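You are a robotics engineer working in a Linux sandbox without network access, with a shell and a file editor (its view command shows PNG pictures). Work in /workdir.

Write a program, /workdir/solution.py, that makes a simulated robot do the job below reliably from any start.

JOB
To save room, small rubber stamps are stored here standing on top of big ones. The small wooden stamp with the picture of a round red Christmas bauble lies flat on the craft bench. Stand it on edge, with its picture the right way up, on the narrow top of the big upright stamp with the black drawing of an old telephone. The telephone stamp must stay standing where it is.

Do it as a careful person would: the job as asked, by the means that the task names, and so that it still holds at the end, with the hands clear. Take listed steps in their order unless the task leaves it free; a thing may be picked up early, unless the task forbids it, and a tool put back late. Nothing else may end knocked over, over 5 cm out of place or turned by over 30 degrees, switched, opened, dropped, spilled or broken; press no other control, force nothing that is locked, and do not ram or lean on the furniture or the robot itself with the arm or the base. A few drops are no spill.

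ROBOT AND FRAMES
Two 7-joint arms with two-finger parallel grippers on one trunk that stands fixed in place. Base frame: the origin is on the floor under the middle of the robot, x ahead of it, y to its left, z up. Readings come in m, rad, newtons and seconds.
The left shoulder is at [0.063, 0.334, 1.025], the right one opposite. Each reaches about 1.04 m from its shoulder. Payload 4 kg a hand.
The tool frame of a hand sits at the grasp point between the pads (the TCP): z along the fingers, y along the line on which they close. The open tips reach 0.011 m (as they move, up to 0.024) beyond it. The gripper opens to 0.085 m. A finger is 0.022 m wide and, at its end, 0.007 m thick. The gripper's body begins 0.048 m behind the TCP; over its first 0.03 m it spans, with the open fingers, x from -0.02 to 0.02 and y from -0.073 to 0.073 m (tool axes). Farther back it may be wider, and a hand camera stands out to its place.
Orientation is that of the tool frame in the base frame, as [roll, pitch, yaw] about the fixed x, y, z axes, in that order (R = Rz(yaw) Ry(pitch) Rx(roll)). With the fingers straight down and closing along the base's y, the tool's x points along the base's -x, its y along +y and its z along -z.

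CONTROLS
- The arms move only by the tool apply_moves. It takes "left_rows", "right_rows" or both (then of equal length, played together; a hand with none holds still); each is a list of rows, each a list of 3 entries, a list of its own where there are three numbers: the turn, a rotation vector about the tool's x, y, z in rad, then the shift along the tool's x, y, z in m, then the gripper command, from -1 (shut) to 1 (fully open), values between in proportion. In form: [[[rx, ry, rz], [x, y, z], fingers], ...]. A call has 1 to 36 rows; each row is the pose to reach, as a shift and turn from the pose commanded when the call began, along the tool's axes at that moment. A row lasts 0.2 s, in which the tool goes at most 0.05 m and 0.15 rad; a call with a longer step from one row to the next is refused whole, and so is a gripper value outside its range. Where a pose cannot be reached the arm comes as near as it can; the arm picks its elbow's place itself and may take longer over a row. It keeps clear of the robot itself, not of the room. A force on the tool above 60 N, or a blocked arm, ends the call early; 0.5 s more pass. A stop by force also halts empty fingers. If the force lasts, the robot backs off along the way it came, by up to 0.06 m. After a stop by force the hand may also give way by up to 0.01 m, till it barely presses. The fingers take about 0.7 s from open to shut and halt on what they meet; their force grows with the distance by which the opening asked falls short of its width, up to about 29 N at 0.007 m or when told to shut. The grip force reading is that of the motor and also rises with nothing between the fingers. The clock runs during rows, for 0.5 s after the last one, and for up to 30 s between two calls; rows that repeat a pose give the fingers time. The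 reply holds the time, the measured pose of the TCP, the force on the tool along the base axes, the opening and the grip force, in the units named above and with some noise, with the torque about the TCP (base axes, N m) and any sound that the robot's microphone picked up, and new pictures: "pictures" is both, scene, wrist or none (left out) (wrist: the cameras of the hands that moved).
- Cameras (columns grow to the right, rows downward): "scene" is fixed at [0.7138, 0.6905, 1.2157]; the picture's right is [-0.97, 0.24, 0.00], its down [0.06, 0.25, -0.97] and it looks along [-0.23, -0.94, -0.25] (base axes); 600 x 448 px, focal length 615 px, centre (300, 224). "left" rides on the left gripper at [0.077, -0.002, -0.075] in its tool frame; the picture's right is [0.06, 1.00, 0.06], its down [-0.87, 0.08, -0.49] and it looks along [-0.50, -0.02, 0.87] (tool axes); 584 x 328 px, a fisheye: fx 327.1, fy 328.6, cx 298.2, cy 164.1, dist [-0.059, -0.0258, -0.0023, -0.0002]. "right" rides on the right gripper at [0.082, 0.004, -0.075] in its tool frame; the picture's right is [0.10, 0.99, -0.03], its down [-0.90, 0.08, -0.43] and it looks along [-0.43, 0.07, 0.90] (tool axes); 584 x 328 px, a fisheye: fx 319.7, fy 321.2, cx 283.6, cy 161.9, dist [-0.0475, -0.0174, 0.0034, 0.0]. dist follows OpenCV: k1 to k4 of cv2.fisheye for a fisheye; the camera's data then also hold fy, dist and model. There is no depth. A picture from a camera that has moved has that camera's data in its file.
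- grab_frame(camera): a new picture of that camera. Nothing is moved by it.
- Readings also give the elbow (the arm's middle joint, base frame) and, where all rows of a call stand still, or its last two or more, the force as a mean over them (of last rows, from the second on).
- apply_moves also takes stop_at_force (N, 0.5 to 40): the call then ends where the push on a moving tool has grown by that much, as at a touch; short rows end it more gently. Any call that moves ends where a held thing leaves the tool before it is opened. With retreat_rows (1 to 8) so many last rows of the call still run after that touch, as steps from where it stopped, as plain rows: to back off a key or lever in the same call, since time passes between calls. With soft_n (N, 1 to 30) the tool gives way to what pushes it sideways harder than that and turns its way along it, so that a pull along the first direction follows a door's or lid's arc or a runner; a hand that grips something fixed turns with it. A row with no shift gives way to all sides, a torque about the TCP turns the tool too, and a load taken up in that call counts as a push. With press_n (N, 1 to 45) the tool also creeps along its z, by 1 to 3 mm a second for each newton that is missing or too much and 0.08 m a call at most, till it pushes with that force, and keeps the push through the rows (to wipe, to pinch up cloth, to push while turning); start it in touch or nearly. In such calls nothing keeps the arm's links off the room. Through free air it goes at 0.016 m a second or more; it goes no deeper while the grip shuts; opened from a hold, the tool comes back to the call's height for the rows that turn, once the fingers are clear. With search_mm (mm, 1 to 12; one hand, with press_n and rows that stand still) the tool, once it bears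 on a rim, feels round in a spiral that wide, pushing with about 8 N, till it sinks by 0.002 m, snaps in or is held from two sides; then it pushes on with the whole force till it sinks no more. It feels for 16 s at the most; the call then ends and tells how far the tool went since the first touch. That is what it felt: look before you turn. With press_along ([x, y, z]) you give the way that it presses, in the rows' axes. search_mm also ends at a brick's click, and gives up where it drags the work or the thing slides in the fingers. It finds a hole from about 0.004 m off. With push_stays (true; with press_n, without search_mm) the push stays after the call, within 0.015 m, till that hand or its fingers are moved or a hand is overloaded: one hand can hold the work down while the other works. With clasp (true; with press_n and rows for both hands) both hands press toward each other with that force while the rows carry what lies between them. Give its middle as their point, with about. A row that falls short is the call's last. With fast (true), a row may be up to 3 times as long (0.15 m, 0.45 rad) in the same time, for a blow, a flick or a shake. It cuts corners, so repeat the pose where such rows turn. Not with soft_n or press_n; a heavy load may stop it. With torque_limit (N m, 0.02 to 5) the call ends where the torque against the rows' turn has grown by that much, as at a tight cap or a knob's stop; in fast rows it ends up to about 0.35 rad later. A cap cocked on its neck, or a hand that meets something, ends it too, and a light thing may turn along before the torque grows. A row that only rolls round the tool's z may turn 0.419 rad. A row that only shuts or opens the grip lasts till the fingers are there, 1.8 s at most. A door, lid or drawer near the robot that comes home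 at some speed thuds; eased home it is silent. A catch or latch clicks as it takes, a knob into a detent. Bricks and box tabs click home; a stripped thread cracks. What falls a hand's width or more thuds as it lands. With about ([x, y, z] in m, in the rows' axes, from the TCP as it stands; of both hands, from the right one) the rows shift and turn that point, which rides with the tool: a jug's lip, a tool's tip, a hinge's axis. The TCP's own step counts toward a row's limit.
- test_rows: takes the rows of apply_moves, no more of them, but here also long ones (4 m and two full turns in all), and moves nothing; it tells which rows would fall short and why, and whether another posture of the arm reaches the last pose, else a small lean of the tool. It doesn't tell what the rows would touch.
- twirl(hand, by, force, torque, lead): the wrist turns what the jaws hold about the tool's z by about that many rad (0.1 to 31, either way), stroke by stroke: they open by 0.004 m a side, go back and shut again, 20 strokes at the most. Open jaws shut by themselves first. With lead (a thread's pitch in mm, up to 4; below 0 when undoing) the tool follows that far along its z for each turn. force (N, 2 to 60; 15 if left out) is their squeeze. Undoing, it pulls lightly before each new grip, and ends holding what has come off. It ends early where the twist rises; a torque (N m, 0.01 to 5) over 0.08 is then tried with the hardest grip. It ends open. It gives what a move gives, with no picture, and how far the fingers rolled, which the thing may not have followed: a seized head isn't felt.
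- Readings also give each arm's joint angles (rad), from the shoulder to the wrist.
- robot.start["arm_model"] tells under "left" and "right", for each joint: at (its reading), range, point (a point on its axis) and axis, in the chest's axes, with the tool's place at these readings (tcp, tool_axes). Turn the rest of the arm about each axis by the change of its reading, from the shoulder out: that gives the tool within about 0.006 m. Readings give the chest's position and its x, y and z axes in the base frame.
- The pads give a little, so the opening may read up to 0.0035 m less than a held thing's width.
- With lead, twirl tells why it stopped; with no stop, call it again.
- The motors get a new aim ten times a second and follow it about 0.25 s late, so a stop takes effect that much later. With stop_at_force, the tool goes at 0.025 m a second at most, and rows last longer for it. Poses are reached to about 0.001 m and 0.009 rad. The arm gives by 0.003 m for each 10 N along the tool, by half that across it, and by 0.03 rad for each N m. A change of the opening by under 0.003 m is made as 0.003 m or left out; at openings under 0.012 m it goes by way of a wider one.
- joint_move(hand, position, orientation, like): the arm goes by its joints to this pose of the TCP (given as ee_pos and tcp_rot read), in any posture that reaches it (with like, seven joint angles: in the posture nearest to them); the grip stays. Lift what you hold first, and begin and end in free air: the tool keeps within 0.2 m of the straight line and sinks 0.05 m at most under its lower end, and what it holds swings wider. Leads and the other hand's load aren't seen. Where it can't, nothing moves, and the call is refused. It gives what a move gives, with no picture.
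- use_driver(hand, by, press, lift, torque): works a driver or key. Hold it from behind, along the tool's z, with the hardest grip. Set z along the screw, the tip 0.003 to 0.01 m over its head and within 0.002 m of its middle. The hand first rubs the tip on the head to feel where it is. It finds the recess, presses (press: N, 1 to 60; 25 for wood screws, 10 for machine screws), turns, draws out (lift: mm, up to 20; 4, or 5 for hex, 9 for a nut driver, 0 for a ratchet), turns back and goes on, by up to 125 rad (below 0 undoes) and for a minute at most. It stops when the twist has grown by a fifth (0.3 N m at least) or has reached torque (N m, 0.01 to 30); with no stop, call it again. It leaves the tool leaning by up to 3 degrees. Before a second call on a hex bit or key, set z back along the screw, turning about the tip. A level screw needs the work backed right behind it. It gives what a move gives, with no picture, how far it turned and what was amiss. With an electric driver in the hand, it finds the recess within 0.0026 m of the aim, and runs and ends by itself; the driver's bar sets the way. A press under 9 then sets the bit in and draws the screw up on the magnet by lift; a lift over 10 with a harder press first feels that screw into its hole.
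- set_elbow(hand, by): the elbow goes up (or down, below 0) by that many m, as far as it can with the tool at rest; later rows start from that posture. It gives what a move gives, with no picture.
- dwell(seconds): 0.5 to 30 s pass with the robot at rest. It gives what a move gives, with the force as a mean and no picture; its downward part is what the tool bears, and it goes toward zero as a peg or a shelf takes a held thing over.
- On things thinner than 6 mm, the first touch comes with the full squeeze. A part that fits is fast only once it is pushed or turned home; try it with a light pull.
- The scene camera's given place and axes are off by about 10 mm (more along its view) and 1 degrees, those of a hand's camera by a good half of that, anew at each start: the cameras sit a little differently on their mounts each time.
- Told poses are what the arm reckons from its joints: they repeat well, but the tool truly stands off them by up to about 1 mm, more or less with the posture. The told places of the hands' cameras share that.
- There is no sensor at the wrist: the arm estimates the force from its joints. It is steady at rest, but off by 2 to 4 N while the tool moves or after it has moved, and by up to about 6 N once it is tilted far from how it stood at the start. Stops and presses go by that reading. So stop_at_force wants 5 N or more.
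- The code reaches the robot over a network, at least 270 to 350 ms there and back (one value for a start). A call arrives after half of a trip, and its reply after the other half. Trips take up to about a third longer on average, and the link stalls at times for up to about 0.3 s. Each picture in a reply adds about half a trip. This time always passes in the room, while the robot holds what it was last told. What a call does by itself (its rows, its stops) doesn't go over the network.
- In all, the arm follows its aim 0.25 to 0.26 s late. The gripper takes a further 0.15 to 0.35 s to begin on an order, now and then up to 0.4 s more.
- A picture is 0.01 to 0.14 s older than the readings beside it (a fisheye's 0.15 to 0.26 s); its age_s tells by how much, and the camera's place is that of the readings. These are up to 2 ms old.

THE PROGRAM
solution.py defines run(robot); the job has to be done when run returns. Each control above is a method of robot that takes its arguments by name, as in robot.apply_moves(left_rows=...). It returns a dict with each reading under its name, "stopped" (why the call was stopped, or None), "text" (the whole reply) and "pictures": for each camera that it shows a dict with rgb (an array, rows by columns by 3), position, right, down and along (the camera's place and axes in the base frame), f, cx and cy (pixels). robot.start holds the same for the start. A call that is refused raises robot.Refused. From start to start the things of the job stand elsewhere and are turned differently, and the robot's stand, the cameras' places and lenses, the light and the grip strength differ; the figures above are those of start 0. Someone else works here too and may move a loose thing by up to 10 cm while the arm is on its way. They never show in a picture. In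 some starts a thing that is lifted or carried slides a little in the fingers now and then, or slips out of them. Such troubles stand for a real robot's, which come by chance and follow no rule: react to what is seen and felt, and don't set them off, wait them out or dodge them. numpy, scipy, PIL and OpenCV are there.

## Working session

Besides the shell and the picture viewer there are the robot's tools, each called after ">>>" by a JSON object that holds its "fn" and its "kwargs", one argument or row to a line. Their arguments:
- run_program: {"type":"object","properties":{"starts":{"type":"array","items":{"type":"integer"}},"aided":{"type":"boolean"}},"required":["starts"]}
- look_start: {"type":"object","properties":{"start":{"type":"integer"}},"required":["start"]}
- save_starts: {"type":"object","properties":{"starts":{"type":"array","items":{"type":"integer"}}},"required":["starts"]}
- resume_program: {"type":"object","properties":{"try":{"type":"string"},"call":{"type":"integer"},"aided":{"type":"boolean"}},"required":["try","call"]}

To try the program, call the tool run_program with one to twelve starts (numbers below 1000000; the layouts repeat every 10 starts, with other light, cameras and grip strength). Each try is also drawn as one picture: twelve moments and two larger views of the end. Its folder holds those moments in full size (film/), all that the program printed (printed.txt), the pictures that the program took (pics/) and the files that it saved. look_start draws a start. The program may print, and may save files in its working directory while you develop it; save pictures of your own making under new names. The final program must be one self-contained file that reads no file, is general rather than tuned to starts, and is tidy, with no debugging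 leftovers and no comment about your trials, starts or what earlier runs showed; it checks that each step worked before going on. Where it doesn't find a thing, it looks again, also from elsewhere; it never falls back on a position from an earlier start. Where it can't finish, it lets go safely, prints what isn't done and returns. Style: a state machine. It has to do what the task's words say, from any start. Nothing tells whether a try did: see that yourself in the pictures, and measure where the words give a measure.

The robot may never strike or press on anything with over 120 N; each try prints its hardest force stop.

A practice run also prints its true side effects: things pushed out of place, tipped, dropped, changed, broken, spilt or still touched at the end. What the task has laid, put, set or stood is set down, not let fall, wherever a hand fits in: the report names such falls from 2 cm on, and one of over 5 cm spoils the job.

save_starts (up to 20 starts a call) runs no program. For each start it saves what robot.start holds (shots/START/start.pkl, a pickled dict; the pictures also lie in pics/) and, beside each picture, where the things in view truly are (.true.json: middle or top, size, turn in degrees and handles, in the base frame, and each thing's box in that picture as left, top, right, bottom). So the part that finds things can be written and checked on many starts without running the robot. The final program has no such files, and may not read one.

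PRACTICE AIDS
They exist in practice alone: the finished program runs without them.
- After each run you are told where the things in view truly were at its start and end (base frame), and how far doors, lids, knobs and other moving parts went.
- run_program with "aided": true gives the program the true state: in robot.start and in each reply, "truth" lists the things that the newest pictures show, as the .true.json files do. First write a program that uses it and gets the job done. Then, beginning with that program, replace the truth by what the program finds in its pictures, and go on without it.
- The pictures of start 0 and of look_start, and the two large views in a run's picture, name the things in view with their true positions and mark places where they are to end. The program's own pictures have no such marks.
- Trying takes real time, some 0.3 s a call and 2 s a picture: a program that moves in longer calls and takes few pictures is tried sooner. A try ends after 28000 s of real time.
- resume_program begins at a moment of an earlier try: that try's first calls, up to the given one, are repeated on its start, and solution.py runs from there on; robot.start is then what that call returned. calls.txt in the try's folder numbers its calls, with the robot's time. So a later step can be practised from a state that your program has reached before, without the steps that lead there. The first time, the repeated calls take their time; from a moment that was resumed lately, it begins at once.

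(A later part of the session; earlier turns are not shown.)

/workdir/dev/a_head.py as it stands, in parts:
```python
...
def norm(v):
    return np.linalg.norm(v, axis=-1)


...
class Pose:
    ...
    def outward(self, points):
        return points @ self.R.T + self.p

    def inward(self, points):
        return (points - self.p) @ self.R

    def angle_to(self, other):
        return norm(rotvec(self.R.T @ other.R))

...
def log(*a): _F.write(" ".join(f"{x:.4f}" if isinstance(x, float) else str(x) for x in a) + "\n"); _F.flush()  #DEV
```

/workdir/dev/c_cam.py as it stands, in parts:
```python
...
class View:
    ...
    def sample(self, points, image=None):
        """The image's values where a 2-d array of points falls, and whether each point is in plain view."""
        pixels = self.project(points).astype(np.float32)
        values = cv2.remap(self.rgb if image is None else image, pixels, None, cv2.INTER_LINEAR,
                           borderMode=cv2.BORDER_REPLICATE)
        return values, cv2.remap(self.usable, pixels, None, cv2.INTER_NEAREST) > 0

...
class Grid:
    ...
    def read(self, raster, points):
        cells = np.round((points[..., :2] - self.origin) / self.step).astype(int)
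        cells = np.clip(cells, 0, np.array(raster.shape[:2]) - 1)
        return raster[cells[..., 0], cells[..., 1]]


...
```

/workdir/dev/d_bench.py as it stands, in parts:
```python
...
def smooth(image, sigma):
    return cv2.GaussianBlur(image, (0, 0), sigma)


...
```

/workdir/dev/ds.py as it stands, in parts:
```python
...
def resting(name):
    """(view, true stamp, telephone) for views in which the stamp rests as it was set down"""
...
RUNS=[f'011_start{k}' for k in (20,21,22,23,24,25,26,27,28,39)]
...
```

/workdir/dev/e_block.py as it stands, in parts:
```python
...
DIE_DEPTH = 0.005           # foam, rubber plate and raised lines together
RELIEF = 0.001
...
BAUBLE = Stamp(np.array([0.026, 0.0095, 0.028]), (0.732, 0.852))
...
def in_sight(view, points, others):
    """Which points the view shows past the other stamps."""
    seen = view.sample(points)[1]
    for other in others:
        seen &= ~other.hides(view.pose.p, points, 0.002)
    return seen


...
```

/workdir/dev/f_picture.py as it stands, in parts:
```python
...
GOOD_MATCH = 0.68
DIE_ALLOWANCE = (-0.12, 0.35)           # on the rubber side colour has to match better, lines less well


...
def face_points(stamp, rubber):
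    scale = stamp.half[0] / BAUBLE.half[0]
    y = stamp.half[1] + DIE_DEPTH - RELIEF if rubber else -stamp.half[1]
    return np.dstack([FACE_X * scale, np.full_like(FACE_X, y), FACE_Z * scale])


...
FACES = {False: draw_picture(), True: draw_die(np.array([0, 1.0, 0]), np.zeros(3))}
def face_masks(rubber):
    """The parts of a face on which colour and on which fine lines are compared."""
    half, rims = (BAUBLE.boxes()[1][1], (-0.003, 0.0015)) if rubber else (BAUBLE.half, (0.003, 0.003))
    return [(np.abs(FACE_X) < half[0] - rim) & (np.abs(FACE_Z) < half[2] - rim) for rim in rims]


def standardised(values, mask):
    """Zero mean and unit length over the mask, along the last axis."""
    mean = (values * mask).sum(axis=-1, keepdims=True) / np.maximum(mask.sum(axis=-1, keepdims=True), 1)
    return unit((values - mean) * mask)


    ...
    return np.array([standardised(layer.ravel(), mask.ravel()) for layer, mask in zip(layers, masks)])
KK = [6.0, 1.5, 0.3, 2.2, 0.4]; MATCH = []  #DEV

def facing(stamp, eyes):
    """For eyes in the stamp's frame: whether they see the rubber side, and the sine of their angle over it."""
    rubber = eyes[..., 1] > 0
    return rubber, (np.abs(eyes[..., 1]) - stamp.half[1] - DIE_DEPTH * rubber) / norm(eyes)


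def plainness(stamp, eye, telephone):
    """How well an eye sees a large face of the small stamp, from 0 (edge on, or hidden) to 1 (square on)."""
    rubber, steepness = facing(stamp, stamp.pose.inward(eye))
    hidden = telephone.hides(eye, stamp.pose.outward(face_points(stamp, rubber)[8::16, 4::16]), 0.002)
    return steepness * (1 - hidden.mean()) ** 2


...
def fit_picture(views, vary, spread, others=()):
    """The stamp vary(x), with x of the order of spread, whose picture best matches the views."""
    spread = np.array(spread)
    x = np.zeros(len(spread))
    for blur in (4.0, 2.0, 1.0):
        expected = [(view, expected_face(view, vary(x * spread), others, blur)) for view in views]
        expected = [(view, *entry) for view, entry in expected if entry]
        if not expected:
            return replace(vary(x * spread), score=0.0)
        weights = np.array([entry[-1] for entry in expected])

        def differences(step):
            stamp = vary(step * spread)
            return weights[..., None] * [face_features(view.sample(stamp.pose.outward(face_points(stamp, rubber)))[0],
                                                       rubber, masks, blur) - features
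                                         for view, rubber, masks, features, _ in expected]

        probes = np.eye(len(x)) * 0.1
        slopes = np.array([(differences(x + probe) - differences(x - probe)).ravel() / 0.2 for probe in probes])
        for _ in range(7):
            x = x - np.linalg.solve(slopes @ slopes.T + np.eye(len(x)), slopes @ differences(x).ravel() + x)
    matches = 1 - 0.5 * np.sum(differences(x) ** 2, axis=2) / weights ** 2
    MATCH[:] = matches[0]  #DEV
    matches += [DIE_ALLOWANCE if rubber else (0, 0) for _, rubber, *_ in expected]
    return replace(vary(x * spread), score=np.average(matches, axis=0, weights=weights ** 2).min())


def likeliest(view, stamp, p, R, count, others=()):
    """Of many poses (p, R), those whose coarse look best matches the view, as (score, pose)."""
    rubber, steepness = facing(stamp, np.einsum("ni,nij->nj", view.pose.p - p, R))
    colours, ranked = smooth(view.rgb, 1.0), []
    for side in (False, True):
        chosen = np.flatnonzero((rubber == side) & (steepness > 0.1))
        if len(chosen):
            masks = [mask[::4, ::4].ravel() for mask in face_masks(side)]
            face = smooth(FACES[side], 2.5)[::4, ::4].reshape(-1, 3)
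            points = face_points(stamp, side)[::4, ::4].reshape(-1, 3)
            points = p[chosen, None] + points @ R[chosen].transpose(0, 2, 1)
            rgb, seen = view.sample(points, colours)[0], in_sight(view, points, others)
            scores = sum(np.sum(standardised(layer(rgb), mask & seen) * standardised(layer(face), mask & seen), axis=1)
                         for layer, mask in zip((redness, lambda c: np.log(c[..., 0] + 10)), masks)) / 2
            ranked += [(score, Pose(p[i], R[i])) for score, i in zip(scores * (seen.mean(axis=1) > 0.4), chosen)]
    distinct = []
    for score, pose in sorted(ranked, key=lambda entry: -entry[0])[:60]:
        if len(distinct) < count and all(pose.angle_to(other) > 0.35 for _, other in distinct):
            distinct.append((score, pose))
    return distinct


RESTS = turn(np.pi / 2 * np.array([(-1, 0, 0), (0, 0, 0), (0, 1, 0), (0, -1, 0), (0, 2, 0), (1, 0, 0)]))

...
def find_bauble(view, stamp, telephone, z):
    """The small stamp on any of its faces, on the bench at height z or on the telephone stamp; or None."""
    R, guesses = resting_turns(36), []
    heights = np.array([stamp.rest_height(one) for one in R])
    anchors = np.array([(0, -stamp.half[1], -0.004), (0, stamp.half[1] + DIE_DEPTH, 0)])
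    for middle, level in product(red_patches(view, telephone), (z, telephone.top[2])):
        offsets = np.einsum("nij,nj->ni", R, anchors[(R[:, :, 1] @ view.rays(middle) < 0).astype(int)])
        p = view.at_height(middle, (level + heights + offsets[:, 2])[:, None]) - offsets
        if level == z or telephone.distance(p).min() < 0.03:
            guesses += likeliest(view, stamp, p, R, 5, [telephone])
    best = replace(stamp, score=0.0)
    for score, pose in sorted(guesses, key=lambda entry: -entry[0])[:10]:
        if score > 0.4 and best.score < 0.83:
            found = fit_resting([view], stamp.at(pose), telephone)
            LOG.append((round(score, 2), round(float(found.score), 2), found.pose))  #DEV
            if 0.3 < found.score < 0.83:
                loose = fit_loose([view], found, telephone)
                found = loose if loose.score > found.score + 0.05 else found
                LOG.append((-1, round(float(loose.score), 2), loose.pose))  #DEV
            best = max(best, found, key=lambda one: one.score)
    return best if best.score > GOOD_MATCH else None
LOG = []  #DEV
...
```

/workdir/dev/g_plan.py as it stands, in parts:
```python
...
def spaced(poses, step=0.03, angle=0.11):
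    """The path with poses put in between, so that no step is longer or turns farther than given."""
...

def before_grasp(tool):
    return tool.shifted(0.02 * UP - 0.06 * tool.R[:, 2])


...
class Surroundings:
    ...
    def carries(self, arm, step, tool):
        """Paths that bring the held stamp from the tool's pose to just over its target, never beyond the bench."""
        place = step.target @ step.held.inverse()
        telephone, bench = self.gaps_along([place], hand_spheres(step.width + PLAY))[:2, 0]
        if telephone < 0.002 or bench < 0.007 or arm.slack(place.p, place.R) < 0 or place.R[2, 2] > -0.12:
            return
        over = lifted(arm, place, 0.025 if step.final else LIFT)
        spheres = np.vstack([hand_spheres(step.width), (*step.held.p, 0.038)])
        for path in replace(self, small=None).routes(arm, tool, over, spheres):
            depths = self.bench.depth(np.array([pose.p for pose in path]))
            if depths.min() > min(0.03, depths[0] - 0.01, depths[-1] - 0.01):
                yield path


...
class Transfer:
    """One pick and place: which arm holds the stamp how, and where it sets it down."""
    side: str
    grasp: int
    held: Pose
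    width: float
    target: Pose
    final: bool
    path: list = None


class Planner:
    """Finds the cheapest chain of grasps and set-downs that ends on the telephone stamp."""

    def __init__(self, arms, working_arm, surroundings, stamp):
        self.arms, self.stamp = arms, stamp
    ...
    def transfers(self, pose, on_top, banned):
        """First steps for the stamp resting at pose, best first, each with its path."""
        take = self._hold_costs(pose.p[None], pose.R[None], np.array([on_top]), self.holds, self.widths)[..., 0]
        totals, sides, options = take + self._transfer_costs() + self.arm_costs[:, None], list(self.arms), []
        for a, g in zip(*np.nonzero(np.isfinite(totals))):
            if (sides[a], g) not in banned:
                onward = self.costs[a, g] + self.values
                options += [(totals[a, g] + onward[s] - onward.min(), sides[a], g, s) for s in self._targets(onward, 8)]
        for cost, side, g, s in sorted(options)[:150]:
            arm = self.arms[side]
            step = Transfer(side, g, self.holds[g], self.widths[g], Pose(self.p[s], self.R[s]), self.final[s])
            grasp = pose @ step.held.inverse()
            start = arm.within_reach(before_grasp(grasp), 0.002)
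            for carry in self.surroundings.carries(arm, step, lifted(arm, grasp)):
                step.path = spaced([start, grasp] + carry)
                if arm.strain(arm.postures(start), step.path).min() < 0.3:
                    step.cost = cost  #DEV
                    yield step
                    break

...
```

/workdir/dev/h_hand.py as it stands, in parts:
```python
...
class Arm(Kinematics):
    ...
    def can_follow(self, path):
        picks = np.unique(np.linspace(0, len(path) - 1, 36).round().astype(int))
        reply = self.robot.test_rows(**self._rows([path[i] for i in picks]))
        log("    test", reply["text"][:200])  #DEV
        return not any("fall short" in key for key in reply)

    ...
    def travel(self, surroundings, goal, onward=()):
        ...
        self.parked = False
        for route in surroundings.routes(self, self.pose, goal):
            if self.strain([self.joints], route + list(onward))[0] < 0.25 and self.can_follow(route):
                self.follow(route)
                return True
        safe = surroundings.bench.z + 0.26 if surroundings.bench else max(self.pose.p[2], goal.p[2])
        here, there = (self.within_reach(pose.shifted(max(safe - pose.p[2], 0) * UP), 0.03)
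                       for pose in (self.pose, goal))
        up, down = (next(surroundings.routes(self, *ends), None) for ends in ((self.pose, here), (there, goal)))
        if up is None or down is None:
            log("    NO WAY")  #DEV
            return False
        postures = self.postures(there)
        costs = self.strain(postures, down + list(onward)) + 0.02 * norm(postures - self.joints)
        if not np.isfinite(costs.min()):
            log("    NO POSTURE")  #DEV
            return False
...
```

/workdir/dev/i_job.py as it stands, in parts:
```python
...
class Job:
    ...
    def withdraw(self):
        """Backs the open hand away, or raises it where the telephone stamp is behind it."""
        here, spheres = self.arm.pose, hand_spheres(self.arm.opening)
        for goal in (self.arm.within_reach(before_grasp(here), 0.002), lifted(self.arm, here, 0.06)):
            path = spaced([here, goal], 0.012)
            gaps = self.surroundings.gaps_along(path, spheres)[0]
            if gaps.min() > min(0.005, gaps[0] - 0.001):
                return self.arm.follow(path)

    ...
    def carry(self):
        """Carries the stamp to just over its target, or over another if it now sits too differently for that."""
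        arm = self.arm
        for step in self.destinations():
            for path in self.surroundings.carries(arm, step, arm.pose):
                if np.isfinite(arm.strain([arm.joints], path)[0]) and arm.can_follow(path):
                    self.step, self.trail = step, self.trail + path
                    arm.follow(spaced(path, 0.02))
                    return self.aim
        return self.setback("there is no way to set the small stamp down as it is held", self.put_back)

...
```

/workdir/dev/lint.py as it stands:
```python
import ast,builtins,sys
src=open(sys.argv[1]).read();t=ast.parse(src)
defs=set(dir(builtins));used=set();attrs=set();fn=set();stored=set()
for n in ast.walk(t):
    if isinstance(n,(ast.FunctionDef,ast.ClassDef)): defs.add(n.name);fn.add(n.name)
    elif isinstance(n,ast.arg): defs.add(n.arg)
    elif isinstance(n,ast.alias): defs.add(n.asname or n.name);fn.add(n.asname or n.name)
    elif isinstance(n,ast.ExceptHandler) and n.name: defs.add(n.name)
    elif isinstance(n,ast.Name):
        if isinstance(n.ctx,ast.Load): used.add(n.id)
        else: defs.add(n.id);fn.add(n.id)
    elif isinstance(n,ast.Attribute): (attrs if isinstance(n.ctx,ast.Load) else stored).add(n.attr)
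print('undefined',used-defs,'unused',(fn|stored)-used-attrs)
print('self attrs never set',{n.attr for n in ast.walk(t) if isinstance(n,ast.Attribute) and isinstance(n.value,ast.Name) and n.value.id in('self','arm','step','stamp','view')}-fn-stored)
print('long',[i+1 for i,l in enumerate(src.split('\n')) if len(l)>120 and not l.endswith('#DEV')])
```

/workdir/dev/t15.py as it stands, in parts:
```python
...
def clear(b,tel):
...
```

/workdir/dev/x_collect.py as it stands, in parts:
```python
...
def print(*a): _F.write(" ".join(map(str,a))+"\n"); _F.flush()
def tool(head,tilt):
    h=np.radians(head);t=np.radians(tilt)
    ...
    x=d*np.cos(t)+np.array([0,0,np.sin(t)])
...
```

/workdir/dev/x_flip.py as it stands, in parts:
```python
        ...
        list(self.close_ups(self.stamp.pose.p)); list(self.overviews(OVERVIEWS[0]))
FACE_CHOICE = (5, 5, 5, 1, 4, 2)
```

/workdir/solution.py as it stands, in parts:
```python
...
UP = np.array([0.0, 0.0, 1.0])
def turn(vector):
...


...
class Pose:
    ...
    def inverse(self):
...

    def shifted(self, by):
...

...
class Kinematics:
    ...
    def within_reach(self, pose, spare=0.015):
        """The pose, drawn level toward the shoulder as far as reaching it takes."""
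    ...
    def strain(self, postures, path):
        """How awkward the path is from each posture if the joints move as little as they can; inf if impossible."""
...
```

```bash
cd /workdir/dev; python3 - <<'E'
s=open('f_picture.py').read()
s=s.replace('KK = [6.0, 1.5, 0.3, 2.2, 0.4]','KK = [6.0, 1.5, 0.3, 1.0, 0.35]')
a=s.index('def likeliest'); b=s.index('RESTS = ')
s=s[:a]+'''def likeliest(view, stamp, p, R, count, others=()):
    """Of many poses (p, R), for either large face those whose coarse look best matches the view, as (score, pose)."""
    sides, steepness = facing(stamp, np.einsum("ni,nij->nj", view.pose.p - p, R))
    colours, found = smooth(view.rgb, 1.0), []
    for rubber in np.unique(sides[steepness > 0.1]):
        chosen = np.flatnonzero((sides == rubber) & (steepness > 0.1))
        mask = face_masks(rubber)[0][::4, ::4].ravel()
        face = smooth(FACES[rubber], 2.5)[::4, ::4].reshape(-1, 3)
        points = p[chosen, None] + face_points(stamp, rubber)[::4, ::4].reshape(-1, 3) @ R[chosen].transpose(0, 2, 1)
        rgb, seen = view.sample(points, colours)[0], in_sight(view, points, others)
        red, dark = (np.sum(standardised(layer(rgb), mask & seen) * standardised(layer(face), mask & seen), axis=1)
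                     for layer in (redness, lambda c: np.log(c[..., 0] + 10)))
        scores = (red + 2 * DIE_ALLOWANCE[0] if rubber else (red + dark) / 2) * (seen.mean(axis=1) > 0.4)
        distinct = []
        for k in np.argsort(-scores)[:60]:
            pose = Pose(p[chosen[k]], R[chosen[k]])
            if len(distinct) < count and all(pose.angle_to(other) > 0.35 for _, other in distinct):
                distinct.append((scores[k], pose))
        found += distinct
    return found


'''+s[b:]
s=s.replace('(0, stamp.half[1] + DIE_DEPTH, 0)])','(0, stamp.half[1] + DIE_DEPTH - RELIEF, 0)])').replace('p, R, 5, [telephone])','p, R, 4, [telephone])').replace('-entry[0])[:10]:','-entry[0])[:14]:')
open('f_picture.py','w').write(s)
E
cat > t26.py <<'E'
from ds import *
for n in RUNS[int(sys.argv[1])::2]:
    D=resting(n); res=[]; t0=time.time(); D=D[:32:2]
    for v,st,tel in D:
        z=tel.pose.p[2]-tel.half[2]; pl=plainness(st,v.pose.p,tel); r=facing(st,st.pose.inward(v.pose.p))[0]; vis=v.sample(st.pose.outward(face_points(st,r)))[1].mean()
        LOG.clear(); f=find_bauble(v,BAUBLE,tel,z)
        wrong=[e for e in LOG if norm(e[2].p-st.pose.p)>.015 or e[2].angle_to(st.pose)>.4]; w=max(wrong,key=lambda e:e[1],default=(0,0,st.pose))
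        if f or (pl>.3 and vis>.7) or w[1]>.6: print(v.name,'RP'[1-r],f'pl {pl:.2f} vis {vis:.1f} d {norm(v.pose.p-st.pose.p):.2f}', f and f'{f.score:.2f} err {norm(f.pose.p-st.pose.p)*1e3:.0f} {np.degrees(f.pose.angle_to(st.pose)):.0f}', f'| wrong {w[1]} {norm(w[2].p-st.pose.p)*1e3:.0f} {np.degrees(w[2].angle_to(st.pose)):.0f}')
    print('time',(time.time()-t0)/len(D))
E
(python3 t26.py 0 > a.txt & python3 t26.py 1 >b.txt; wait); paste a.txt b.txt | column -t -s$'\t'
```

```text
bash: column: command not found
```

```bash
cd /workdir/dev; paste a.txt b.txt
```

```text
20:14 P pl 0.85 vis 1.0 d 0.19 0.94 err 1 0 | wrong 0 0 0	21:14 P pl 0.85 vis 1.0 d 0.18 0.96 err 2 1 | wrong 0 0 0
20:16 P pl 0.46 vis 1.0 d 0.13 0.94 err 1 0 | wrong 0.3 5 90	21:16 R pl 0.89 vis 0.8 d 0.14 None | wrong 0.41 13 93
20:22 P pl 0.24 vis 1.0 d 0.19 0.76 err 3 0 | wrong 0.48 10 180	21:18 P pl 0.48 vis 1.0 d 0.28 0.87 err 1 1 | wrong 0.5 5 90
20:24 R pl 0.41 vis 1.0 d 0.28 None | wrong 0.51 402 92	21:20 R pl 0.76 vis 1.0 d 0.19 0.88 err 1 0 | wrong 0 0 0
20:30 R pl 0.00 vis 0.9 d 0.31 0.69 err 410 112 | wrong 0.69 410 112	21:22 R pl 0.77 vis 1.0 d 0.19 0.88 err 1 0 | wrong 0 0 0
20:40 R pl 0.27 vis 1.0 d 0.36 0.83 err 4 1 | wrong 0 0 0	21:24 R pl 0.42 vis 1.0 d 0.28 0.85 err 5 0 | wrong 0 0 0
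20:44 R pl 0.33 vis 1.0 d 0.28 0.85 err 5 1 | wrong 0 0 0	21:26 R pl 0.39 vis 1.0 d 0.20 0.77 err 6 0 | wrong 0.37 3 180
20:46 R pl 0.52 vis 1.0 d 0.28 0.85 err 4 1 | wrong 0 0 0	21:28 P pl 0.47 vis 1.0 d 0.28 0.88 err 1 1 | wrong 0.52 6 90
time 1.2160722315311432	21:30 R pl 0.69 vis 1.0 d 0.50 0.78 err 0 0 | wrong 0.46 17 90
22:14 P pl 0.94 vis 1.0 d 0.19 0.97 err 1 0 | wrong 0 0 0	21:32 R pl 0.54 vis 1.0 d 0.38 0.86 err 2 1 | wrong 0 0 0
22:16 P pl 0.92 vis 0.8 d 0.13 0.97 err 1 0 | wrong 0 0 0	21:34 R pl 0.67 vis 1.0 d 0.37 0.87 err 1 1 | wrong 0 0 0
22:22 P pl 0.26 vis 1.0 d 0.19 0.85 err 2 0 | wrong 0 0 0	21:36 R pl 0.42 vis 1.0 d 0.27 0.77 err 3 0 | wrong 0.59 16 102
22:28 P pl 0.25 vis 1.0 d 0.19 0.84 err 1 0 | wrong 0 0 0	21:38 R pl 0.55 vis 1.0 d 0.28 0.87 err 1 0 | wrong 0 0 0
22:30 R pl 0.51 vis 1.0 d 0.28 0.78 err 4 0 | wrong 0.38 4 180	21:42 R pl 0.69 vis 1.0 d 0.50 0.79 err 1 1 | wrong 0.48 17 90
22:32 R pl 0.28 vis 1.0 d 0.28 0.72 err 4 0 | wrong 0.67 7 90	21:44 R pl 0.54 vis 1.0 d 0.38 0.86 err 3 1 | wrong 0 0 0
22:34 R pl 0.53 vis 1.0 d 0.28 0.84 err 4 1 | wrong 0 0 0	time 1.5929741114377975
22:40 R pl 0.23 vis 1.0 d 0.37 0.78 err 2 0 | wrong 0.52 2 180	23:14 P pl 0.93 vis 1.0 d 0.19 0.96 err 1 0 | wrong 0 0 0
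22:42 R pl 0.23 vis 1.0 d 0.32 0.74 err 3 0 | wrong 0.7 4 90	23:16 P pl 0.92 vis 1.0 d 0.13 0.97 err 2 0 | wrong 0 0 0
22:44 R pl 0.17 vis 1.0 d 0.48 0.78 err 4 100 | wrong 0.78 4 100	23:32 R pl 0.43 vis 1.0 d 0.28 0.81 err 6 1 | wrong 0.55 378 98
22:46 R pl 0.12 vis 1.0 d 0.36 None | wrong 0.65 5 102	23:38 R pl 0.24 vis 0.7 d 0.39 0.73 err 3 1 | wrong 0.43 5 180
time 2.143957331776619	23:40 R pl 0.73 vis 1.0 d 0.35 0.86 err 3 0 | wrong 0 0 0
24:21 P pl 0.84 vis 1.0 d 0.16 0.96 err 1 0 | wrong 0 0 0	23:42 R pl 0.61 vis 1.0 d 0.45 0.84 err 5 1 | wrong 0 0 0
24:23 R pl 0.18 vis 1.0 d 0.37 None | wrong 0.68 14 84	23:44 R pl 0.44 vis 1.0 d 0.34 0.81 err 6 0 | wrong 0.55 30 94
24:25 R pl 0.76 vis 1.0 d 0.40 0.86 err 4 2 | wrong 0 0 0	23:46 R pl 0.60 vis 1.0 d 0.33 0.85 err 5 1 | wrong 0 0 0
24:29 R pl 0.54 vis 1.0 d 0.28 0.86 err 4 0 | wrong 0 0 0	23:48 R pl 0.53 vis 1.0 d 0.28 0.85 err 5 1 | wrong 0 0 0
24:31 R pl 0.47 vis 1.0 d 0.28 0.86 err 6 1 | wrong 0 0 0	23:50 R pl 0.55 vis 1.0 d 0.27 0.85 err 6 1 | wrong 0 0 0
24:43 R pl 0.55 vis 1.0 d 0.28 0.86 err 4 1 | wrong 0 0 0	time 1.267125517129898
24:45 P pl 0.48 vis 1.0 d 0.39 0.83 err 2 0 | wrong 0.48 11 180	25:14 P pl 0.85 vis 1.0 d 0.17 0.96 err 2 0 | wrong 0 0 0
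24:51 P pl 0.42 vis 1.0 d 0.26 0.87 err 1 0 | wrong 0.51 7 90	25:28 R pl -0.04 vis 1.0 d 0.31 0.71 err 326 165 | wrong 0.71 326 165
time 1.5028382390737534	25:30 R pl 0.21 vis 0.6 d 0.30 0.76 err 10 90 | wrong 0.76 10 90
26:14 P pl 0.95 vis 1.0 d 0.19 0.96 err 2 0 | wrong 0 0 0	25:38 R pl 0.56 vis 1.0 d 0.33 0.87 err 2 1 | wrong 0 0 0
26:16 P pl 0.91 vis 0.8 d 0.12 0.97 err 2 0 | wrong 0 0 0	25:42 R pl 0.00 vis 1.0 d 0.33 0.69 err 318 169 | wrong 0.69 318 169
26:22 P pl 0.65 vis 1.0 d 0.19 0.94 err 2 0 | wrong 0 0 0	25:44 R pl 0.61 vis 0.7 d 0.52 0.86 err 2 1 | wrong 0.13 17 153
26:38 P pl 0.42 vis 0.0 d 0.38 0.73 err 724 102 | wrong 0.73 724 102	25:46 R pl 0.32 vis 1.0 d 0.30 0.86 err 3 0 | wrong 0.47 2 180
26:44 R pl 0.61 vis 1.0 d 0.44 0.87 err 2 1 | wrong 0 0 0	25:48 R pl 0.50 vis 1.0 d 0.28 0.87 err 3 0 | wrong 0 0 0
26:48 R pl 0.45 vis 1.0 d 0.27 0.86 err 2 1 | wrong 0 0 0	time 1.1414517313241959
time 1.1169367879629135	27:14 P pl 0.95 vis 1.0 d 0.18 0.97 err 1 0 | wrong 0 0 0
28:14 P pl 0.86 vis 1.0 d 0.17 0.93 err 1 0 | wrong 0 0 0	27:16 P pl 0.88 vis 1.0 d 0.42 0.87 err 4 0 | wrong 0 0 0
28:16 R pl 0.81 vis 1.0 d 0.18 0.88 err 0 1 | wrong 0 0 0	27:18 P pl 0.54 vis 1.0 d 0.44 0.82 err 3 0 | wrong 0.52 4 177
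28:18 P pl 0.49 vis 1.0 d 0.27 0.82 err 1 0 | wrong 0.76 280 167	27:22 P pl 0.88 vis 1.0 d 0.27 0.93 err 1 0 | wrong 0 0 0
28:20 R pl 0.73 vis 1.0 d 0.18 0.88 err 1 1 | wrong 0 0 0	27:24 P pl 0.92 vis 0.9 d 0.13 0.97 err 1 0 | wrong 0 0 0
28:22 P pl 0.33 vis 1.0 d 0.28 0.73 err 1 0 | wrong 0.69 286 105	27:38 P pl 0.91 vis 1.0 d 0.20 0.96 err 1 0 | wrong 0 0 0
28:24 R pl 0.45 vis 1.0 d 0.27 0.87 err 4 1 | wrong 0 0 0	27:73 R pl 0.53 vis 1.0 d 0.29 0.79 err 6 1 | wrong 0.49 49 125
28:26 R pl 0.69 vis 1.0 d 0.50 0.84 err 2 0 | wrong 0 0 0	27:77 P pl 0.43 vis 1.0 d 0.47 0.72 err 1 1 | wrong 0.4 7 90
28:28 R pl 0.87 vis 1.0 d 0.49 0.85 err 2 4 | wrong 0 0 0	27:79 R pl 0.50 vis 1.0 d 0.28 0.80 err 5 0 | wrong 0.43 51 127
28:32 R pl 0.57 vis 1.0 d 0.27 0.88 err 1 1 | wrong 0 0 0	27:85 P pl 0.50 vis 1.0 d 0.38 0.79 err 2 0 | wrong 0.59 6 177
28:34 R pl 0.37 vis 1.0 d 0.27 0.87 err 1 0 | wrong 0 0 0	27:87 R pl 0.50 vis 1.0 d 0.28 0.79 err 5 0 | wrong 0.48 50 127
28:38 R pl 0.69 vis 1.0 d 0.50 0.80 err 2 0 | wrong 0.44 17 90	time 2.153767094016075
28:40 R pl 0.54 vis 1.0 d 0.39 0.87 err 4 0 | wrong 0 0 0	39:21 P pl 0.86 vis 1.0 d 0.18 0.96 err 2 0 | wrong 0 0 0
28:42 R pl 0.65 vis 1.0 d 0.48 0.87 err 2 1 | wrong 0 0 0	39:39 P pl 0.41 vis 1.0 d 0.18 0.92 err 2 0 | wrong 0 0 0
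time 1.48344287276268	39:45 P pl 0.42 vis 1.0 d 0.19 0.90 err 2 0 | wrong 0.54 7 90
	39:47 R pl 0.52 vis 1.0 d 0.27 0.87 err 3 0 | wrong 0 0 0
	39:51 R pl 0.53 vis 1.0 d 0.28 0.87 err 3 0 | wrong 0 0 0
	39:57 R pl 0.53 vis 1.0 d 0.44 0.86 err 3 0 | wrong 0 0 0
	39:59 R pl 0.60 vis 1.0 d 0.40 0.87 err 3 0 | wrong 0 0 0
	39:63 R pl 0.57 vis 1.0 d 0.48 0.86 err 4 0 | wrong 0 0 0
	39:65 R pl 0.41 vis 1.0 d 0.40 0.86 err 2 0 | wrong 0.2 7 156
	39:69 R pl 0.12 vis 1.0 d 0.24 None | wrong 0.64 398 152
	time 0.7549508661031723
```

```bash
cd /workdir/dev; grep -n "before_grasp" *_*.py; python3 - <<'E'
s=open('f_picture.py').read()
s=s.replace('''DIE_ALLOWANCE = (-0.12, 0.35)           # on the rubber side colour has to match better, lines less well\n''','')
s=s.replace('''    matches += [DIE_ALLOWANCE if rubber else (0, 0) for _, rubber, *_ in expected]
''','''    # On the rubber side colour has to match better; its faint lines need only stand out from chance.
    matches += [(-0.12, 0.5 - 3.6 / weight[0]) if rubber else (0, 0) for _, rubber, _, _, weight in expected]
''').replace('red + 2 * DIE_ALLOWANCE[0] if','red - 0.24 if')
open('f_picture.py','w').write(s)
s=open('g_plan.py').read()
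s=s.replace('''def before_grasp(tool):
    return tool.shifted(0.02 * UP - 0.06 * tool.R[:, 2])''','''def backed_off(arm, tool):
    return arm.within_reach(tool.shifted(0.02 * UP - 0.06 * tool.R[:, 2]), 0.002)''')
s=s.replace('start = arm.within_reach(before_grasp(grasp), 0.002)','start = backed_off(arm, grasp)')
s=s.replace('spaced([start, grasp] + carry)','spaced([start, grasp] + carry + step.ending(arm))')
s=s.replace('''    path: list = None
''','''    path: list = None

    def ending(self, arm):
        """The tool's poses as it sets the stamp down and after it has let go."""
        place = self.target @ self.held.inverse()
        return [place, backed_off(arm, place)]
''').replace('        place = step.target @ step.held.inverse()\n        telephone, bench','        place = step.ending(arm)[0]\n        telephone, bench')
open('g_plan.py','w').write(s)
s=open('i_job.py').read()
s=s.replace('self.arm.within_reach(before_grasp(here), 0.002)','backed_off(self.arm, here)')
s=s.replace('''                if np.isfinite(arm.strain([arm.joints], path)[0]) and arm.can_follow(path):
''','''                whole = spaced(path + step.ending(arm))
                if np.isfinite(arm.strain([arm.joints], whole)[0]) and arm.can_follow(whole):
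''')
open('i_job.py','w').write(s)
s=open('h_hand.py').read()
s=s.replace('''        up, down = (next(surroundings''','''        if not np.isfinite(self.strain([self.joints], spaced([self.pose, here]))[0]):
            here = self.within_reach(Pose(here.p, turn(np.cross(UP, here.R[:, 2])) @ here.R), 0.03)
        up, down = (next(surroundings''')
open('h_hand.py','w').write(s)
s=open('x_flip.py').read()
s=s.replace('FACE_CHOICE = (5, 5, 5, 1, 4, 2)','FACE_CHOICE = (5,)')
open('x_flip.py','w').write(s)
E
./build.sh dev x_flip.py; python3 lint.py ../solution.py | grep -v "long" | head
```

```text
g_plan.py:39:def before_grasp(tool):
g_plan.py:227:            start = arm.within_reach(before_grasp(grasp), 0.002)
i_job.py:176:        for goal in (self.arm.within_reach(before_grasp(here), 0.002), lifted(self.arm, here, 0.06)):
undefined set() unused {'_fit_held', '__matmul__', '_'}
self attrs never set set()
```

>>> {"fn": "run_program", "kwargs": {
  "starts": [20,21,22,23,25,26,28],
  "aided": true
}}

```text
start 20: the program ran to its end; ended at 554 s after 252 calls; force stops 0; side effects: none; picture: runs/012_start20/film.png
truly, at the start (base frame, m): bauble stamp middle [0.754, -0.077, 0.875], turned -80.0 degrees; telephone stamp middle [0.718, 0.132, 0.906], turned 31.0 degrees
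truly, at the end (base frame, m): bauble stamp middle [0.717, 0.133, 0.977], turned 31.0 degrees; telephone stamp middle [0.718, 0.132, 0.906], turned 31.0 degrees; ink pad middle [0.872, 0.03, 0.871], turned -108.0 degrees; greeting stamp middle [0.862, 0.171, 0.875], turned -115.0 degrees; lamp head middle [0.709, -0.739, 1.056], turned to 0.0 degrees (shut -80.0, open 20.0); leaf stamp middle [0.845, 0.311, 0.875], turned -123.0 degrees; snowflake stamp middle [0.977, 0.117, 0.875], turned -94.0 degrees; star stamp middle [0.952, 0.22, 0.875], turned -57.0 degrees; ink pad lid middle [0.984, -0.023, 0.869], turned -49.0 degrees; blank card middle [0.909, -0.209, 0.864], turned -101.0 degrees; daisy stamp middle [0.965, 0.321, 0.875], turned -47.0 degrees; let it snow stamp middle [1.072, 0.105, 0.879], turned -92.0 degrees
truly, parts that move: lamp head turns from -80 (shut) to 20 (open) degrees: 0 at the start, 0 to 0 on the way, 0 at the end
Setback: stopped in row 13 (right hand): the held thing left the tool; the commanded pose is now the measured one
Done: the bauble stamp stands upright on the telephone stamp.

start 21: the program ran to its end; ended at 287 s after 124 calls; force stops 0; side effects: none; picture: runs/012_start21/film.png
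truly, at the start (base frame, m): bauble stamp middle [0.705, -0.174, 0.862], turned -78.0 degrees; telephone stamp middle [0.687, 0.124, 0.893], turned -26.0 degrees
truly, at the end (base frame, m): bauble stamp middle [0.685, 0.121, 0.964], turned 155.0 degrees; telephone stamp middle [0.687, 0.124, 0.893], turned -26.0 degrees; ink pad middle [0.865, -0.122, 0.858], turned -114.0 degrees; greeting stamp middle [0.864, 0.061, 0.862], turned -66.0 degrees; blank card middle [0.802, -0.3, 0.851], turned -90.0 degrees; snowflake stamp middle [0.97, -0.039, 0.862], turned -39.0 degrees; ink pad lid middle [0.956, -0.173, 0.857], turned -109.0 degrees; leaf stamp middle [0.881, 0.178, 0.862], turned -125.0 degrees; star stamp middle [0.975, 0.077, 0.862], turned -80.0 degrees; daisy stamp middle [0.976, 0.162, 0.862], turned -51.0 degrees; let it snow stamp middle [1.077, -0.071, 0.866], turned -98.0 degrees
Setback: the arm can't follow the planned way
Done: the bauble stamp stands upright on the telephone stamp.

start 22: the program ran to its end; ended at 1325 s after 630 calls; force stops 0; side effects: none; picture: runs/012_start22/film.png
truly, at the start (base frame, m): bauble stamp middle [0.797, -0.199, 0.873], turned -94.0 degrees; telephone stamp middle [0.745, 0.109, 0.904], turned -180.0 degrees
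truly, at the end (base frame, m): bauble stamp middle [0.719, -0.059, 0.887], turned 150.0 degrees; telephone stamp middle [0.745, 0.109, 0.904], turned -180.0 degrees; ink pad middle [0.899, -0.097, 0.869], turned -54.0 degrees; greeting stamp middle [0.938, 0.025, 0.873], turned -124.0 degrees; blank card middle [0.866, -0.315, 0.862], turned -136.0 degrees; ink pad lid middle [1.026, -0.166, 0.867], turned -114.0 degrees; snowflake stamp middle [1.037, -0.048, 0.873], turned -122.0 degrees; leaf stamp middle [0.938, 0.162, 0.873], turned -29.0 degrees; star stamp middle [1.041, 0.051, 0.873], turned -100.0 degrees; small card middle [0.863, -0.487, 0.862], turned -158.0 degrees
Setback: the small stamp can't be made out between the fingers
Setback: the small stamp can't be made out between the fingers
Setback: the small stamp can't be made out between the fingers
Setback: the small stamp can't be made out between the fingers
Setback: the small stamp can't be made out between the fingers
Setback: the small stamp can't be made out between the fingers
Setback: the small stamp can't be made out between the fingers
Setback: the small stamp can't be made out between the fingers
Setback: the small stamp can't be made out between the fingers
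Setback: the small stamp can't be made out between the fingers
Setback: the small stamp can't be made out between the fingers
Setback: the small stamp can't be made out between the fingers
Setback: the small stamp can't be made out between the fingers
Setback: the small stamp can't be made out between the fingers
Setback: the small stamp can't be made out between the fingers
Setback: the telephone stamp is not seen where it was
Setback: the small stamp can't be made out between the fingers
Setback: the small stamp can't be made out between the fingers
Setback: the small stamp can't be made out between the fingers
Setback: the small stamp can't be made out between the fingers
Setback: the small stamp can't be made out between the fingers
Setback: the small stamp can't be made out between the fingers
Setback: the small stamp can't be made out between the fingers
Setback: the small stamp can't be made out between the fingers
Setback: the small stamp can't be made out between the fingers
Setback: the small stamp can't be made out between the fingers
Setback: the small stamp can't be made out between the fingers
Setback: the small stamp can't be made out between the fingers
Setback: the small stamp can't be made out between the fingers
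Setback: the small stamp can't be made out between the fingers
Setback: the small stamp can't be made out between the fingers
Not done: the bauble stamp was not stood on the telephone stamp (the small stamp can't be made out between the fingers).

start 23: the program ran to its end; ended at 445 s after 199 calls; force stops 0; side effects: none; picture: runs/012_start23/film.png
truly, at the start (base frame, m): bauble stamp middle [0.809, -0.065, 0.866], turned -96.0 degrees; telephone stamp middle [0.711, 0.159, 0.897], turned -45.0 degrees
truly, at the end (base frame, m): bauble stamp middle [0.708, 0.156, 0.968], turned 135.0 degrees; telephone stamp middle [0.711, 0.159, 0.897], turned -45.0 degrees; ink pad middle [0.928, -0.014, 0.862], turned -61.0 degrees; blank card middle [0.917, -0.168, 0.855], turned -51.0 degrees; small card middle [0.945, -0.31, 0.855], turned -90.0 degrees; greeting stamp middle [0.931, 0.209, 0.866], turned -91.0 degrees; ink pad lid middle [1.053, -0.013, 0.861], turned -64.0 degrees
truly, parts that move: lamp head turns from -80 (shut) to 20 (open) degrees: 0 at the start, 0 to 0 on the way, 0 at the end
Done: the bauble stamp stands upright on the telephone stamp.

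start 25: the program ran to its end; ended at 558 s after 236 calls; force stops 0; side effects: none; picture: runs/012_start25/film.png
truly, at the start (base frame, m): bauble stamp middle [0.825, -0.123, 0.868], turned -77.0 degrees; telephone stamp middle [0.775, 0.151, 0.899], turned -8.0 degrees
truly, at the end (base frame, m): bauble stamp middle [0.772, 0.151, 0.97], turned -8.0 degrees; telephone stamp middle [0.775, 0.151, 0.899], turned -8.0 degrees; ink pad middle [0.892, -0.029, 0.864], turned -128.0 degrees; blank card middle [0.955, -0.209, 0.857], turned -90.0 degrees; greeting stamp middle [0.931, 0.147, 0.868], turned -115.0 degrees; ink pad lid middle [1.049, -0.054, 0.863], turned -94.0 degrees; small card middle [0.95, -0.343, 0.857], turned -127.0 degrees
truly, parts that move: lamp head turns from -80 (shut) to 20 (open) degrees: 0 at the start, 0 to 0 on the way, 0 at the end
Done: the bauble stamp stands upright on the telephone stamp.

start 26: the program ran to its end; ended at 274 s after 123 calls; force stops 0; side effects: none; picture: runs/012_start26/film.png
truly, at the start (base frame, m): bauble stamp middle [0.726, -0.206, 0.878], turned -110.0 degrees; telephone stamp middle [0.639, 0.079, 0.909], turned -50.0 degrees
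truly, at the end (base frame, m): bauble stamp middle [0.634, 0.075, 0.98], turned 130.0 degrees; telephone stamp middle [0.639, 0.079, 0.909], turned -50.0 degrees; ink pad middle [0.831, -0.161, 0.874], turned -102.0 degrees; greeting stamp middle [0.869, 0.043, 0.878], turned -105.0 degrees; snowflake stamp middle [0.97, -0.038, 0.878], turned -106.0 degrees; leaf stamp middle [0.874, 0.172, 0.878], turned -89.0 degrees; ink pad lid middle [0.964, -0.187, 0.873], turned -85.0 degrees; star stamp middle [0.968, 0.049, 0.878], turned -63.0 degrees; blank card middle [0.87, -0.304, 0.867], turned -95.0 degrees; daisy stamp middle [0.975, 0.155, 0.878], turned -82.0 degrees
Done: the bauble stamp stands upright on the telephone stamp.

start 28: the program ran to its end; ended at 460 s after 206 calls; force stops 0; side effects: none; picture: runs/012_start28/film.png
truly, at the start (base frame, m): bauble stamp middle [0.802, -0.168, 0.863], turned -110.0 degrees; telephone stamp middle [0.714, 0.051, 0.894], turned 81.0 degrees
truly, at the end (base frame, m): bauble stamp middle [0.715, 0.05, 0.965], turned 80.0 degrees; telephone stamp middle [0.714, 0.051, 0.894], turned 81.0 degrees; ink pad middle [0.899, -0.063, 0.859], turned -119.0 degrees; greeting stamp middle [0.929, 0.072, 0.863], turned -106.0 degrees; blank card middle [0.889, -0.276, 0.852], turned -35.0 degrees; ink pad lid middle [0.984, -0.163, 0.857], turned -135.0 degrees; snowflake stamp middle [1.025, 0.001, 0.863], turned -40.0 degrees; leaf stamp middle [0.907, 0.215, 0.863], turned -134.0 degrees; star stamp middle [1.027, 0.098, 0.863], turned -155.0 degrees
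Setback: stopped in row 4 (right hand): the held thing left the tool; the commanded pose is now the measured one
Setback: stopped in row 21 (right hand): the held thing left the tool; the commanded pose is now the measured one
Setback: stopped in row 4 (right hand): the held thing left the tool; the commanded pose is now the measured one
Setback: stopped in row 16 (right hand): the held thing left the tool; the commanded pose is now the measured one
Done: the bauble stamp stands upright on the telephone stamp.
```

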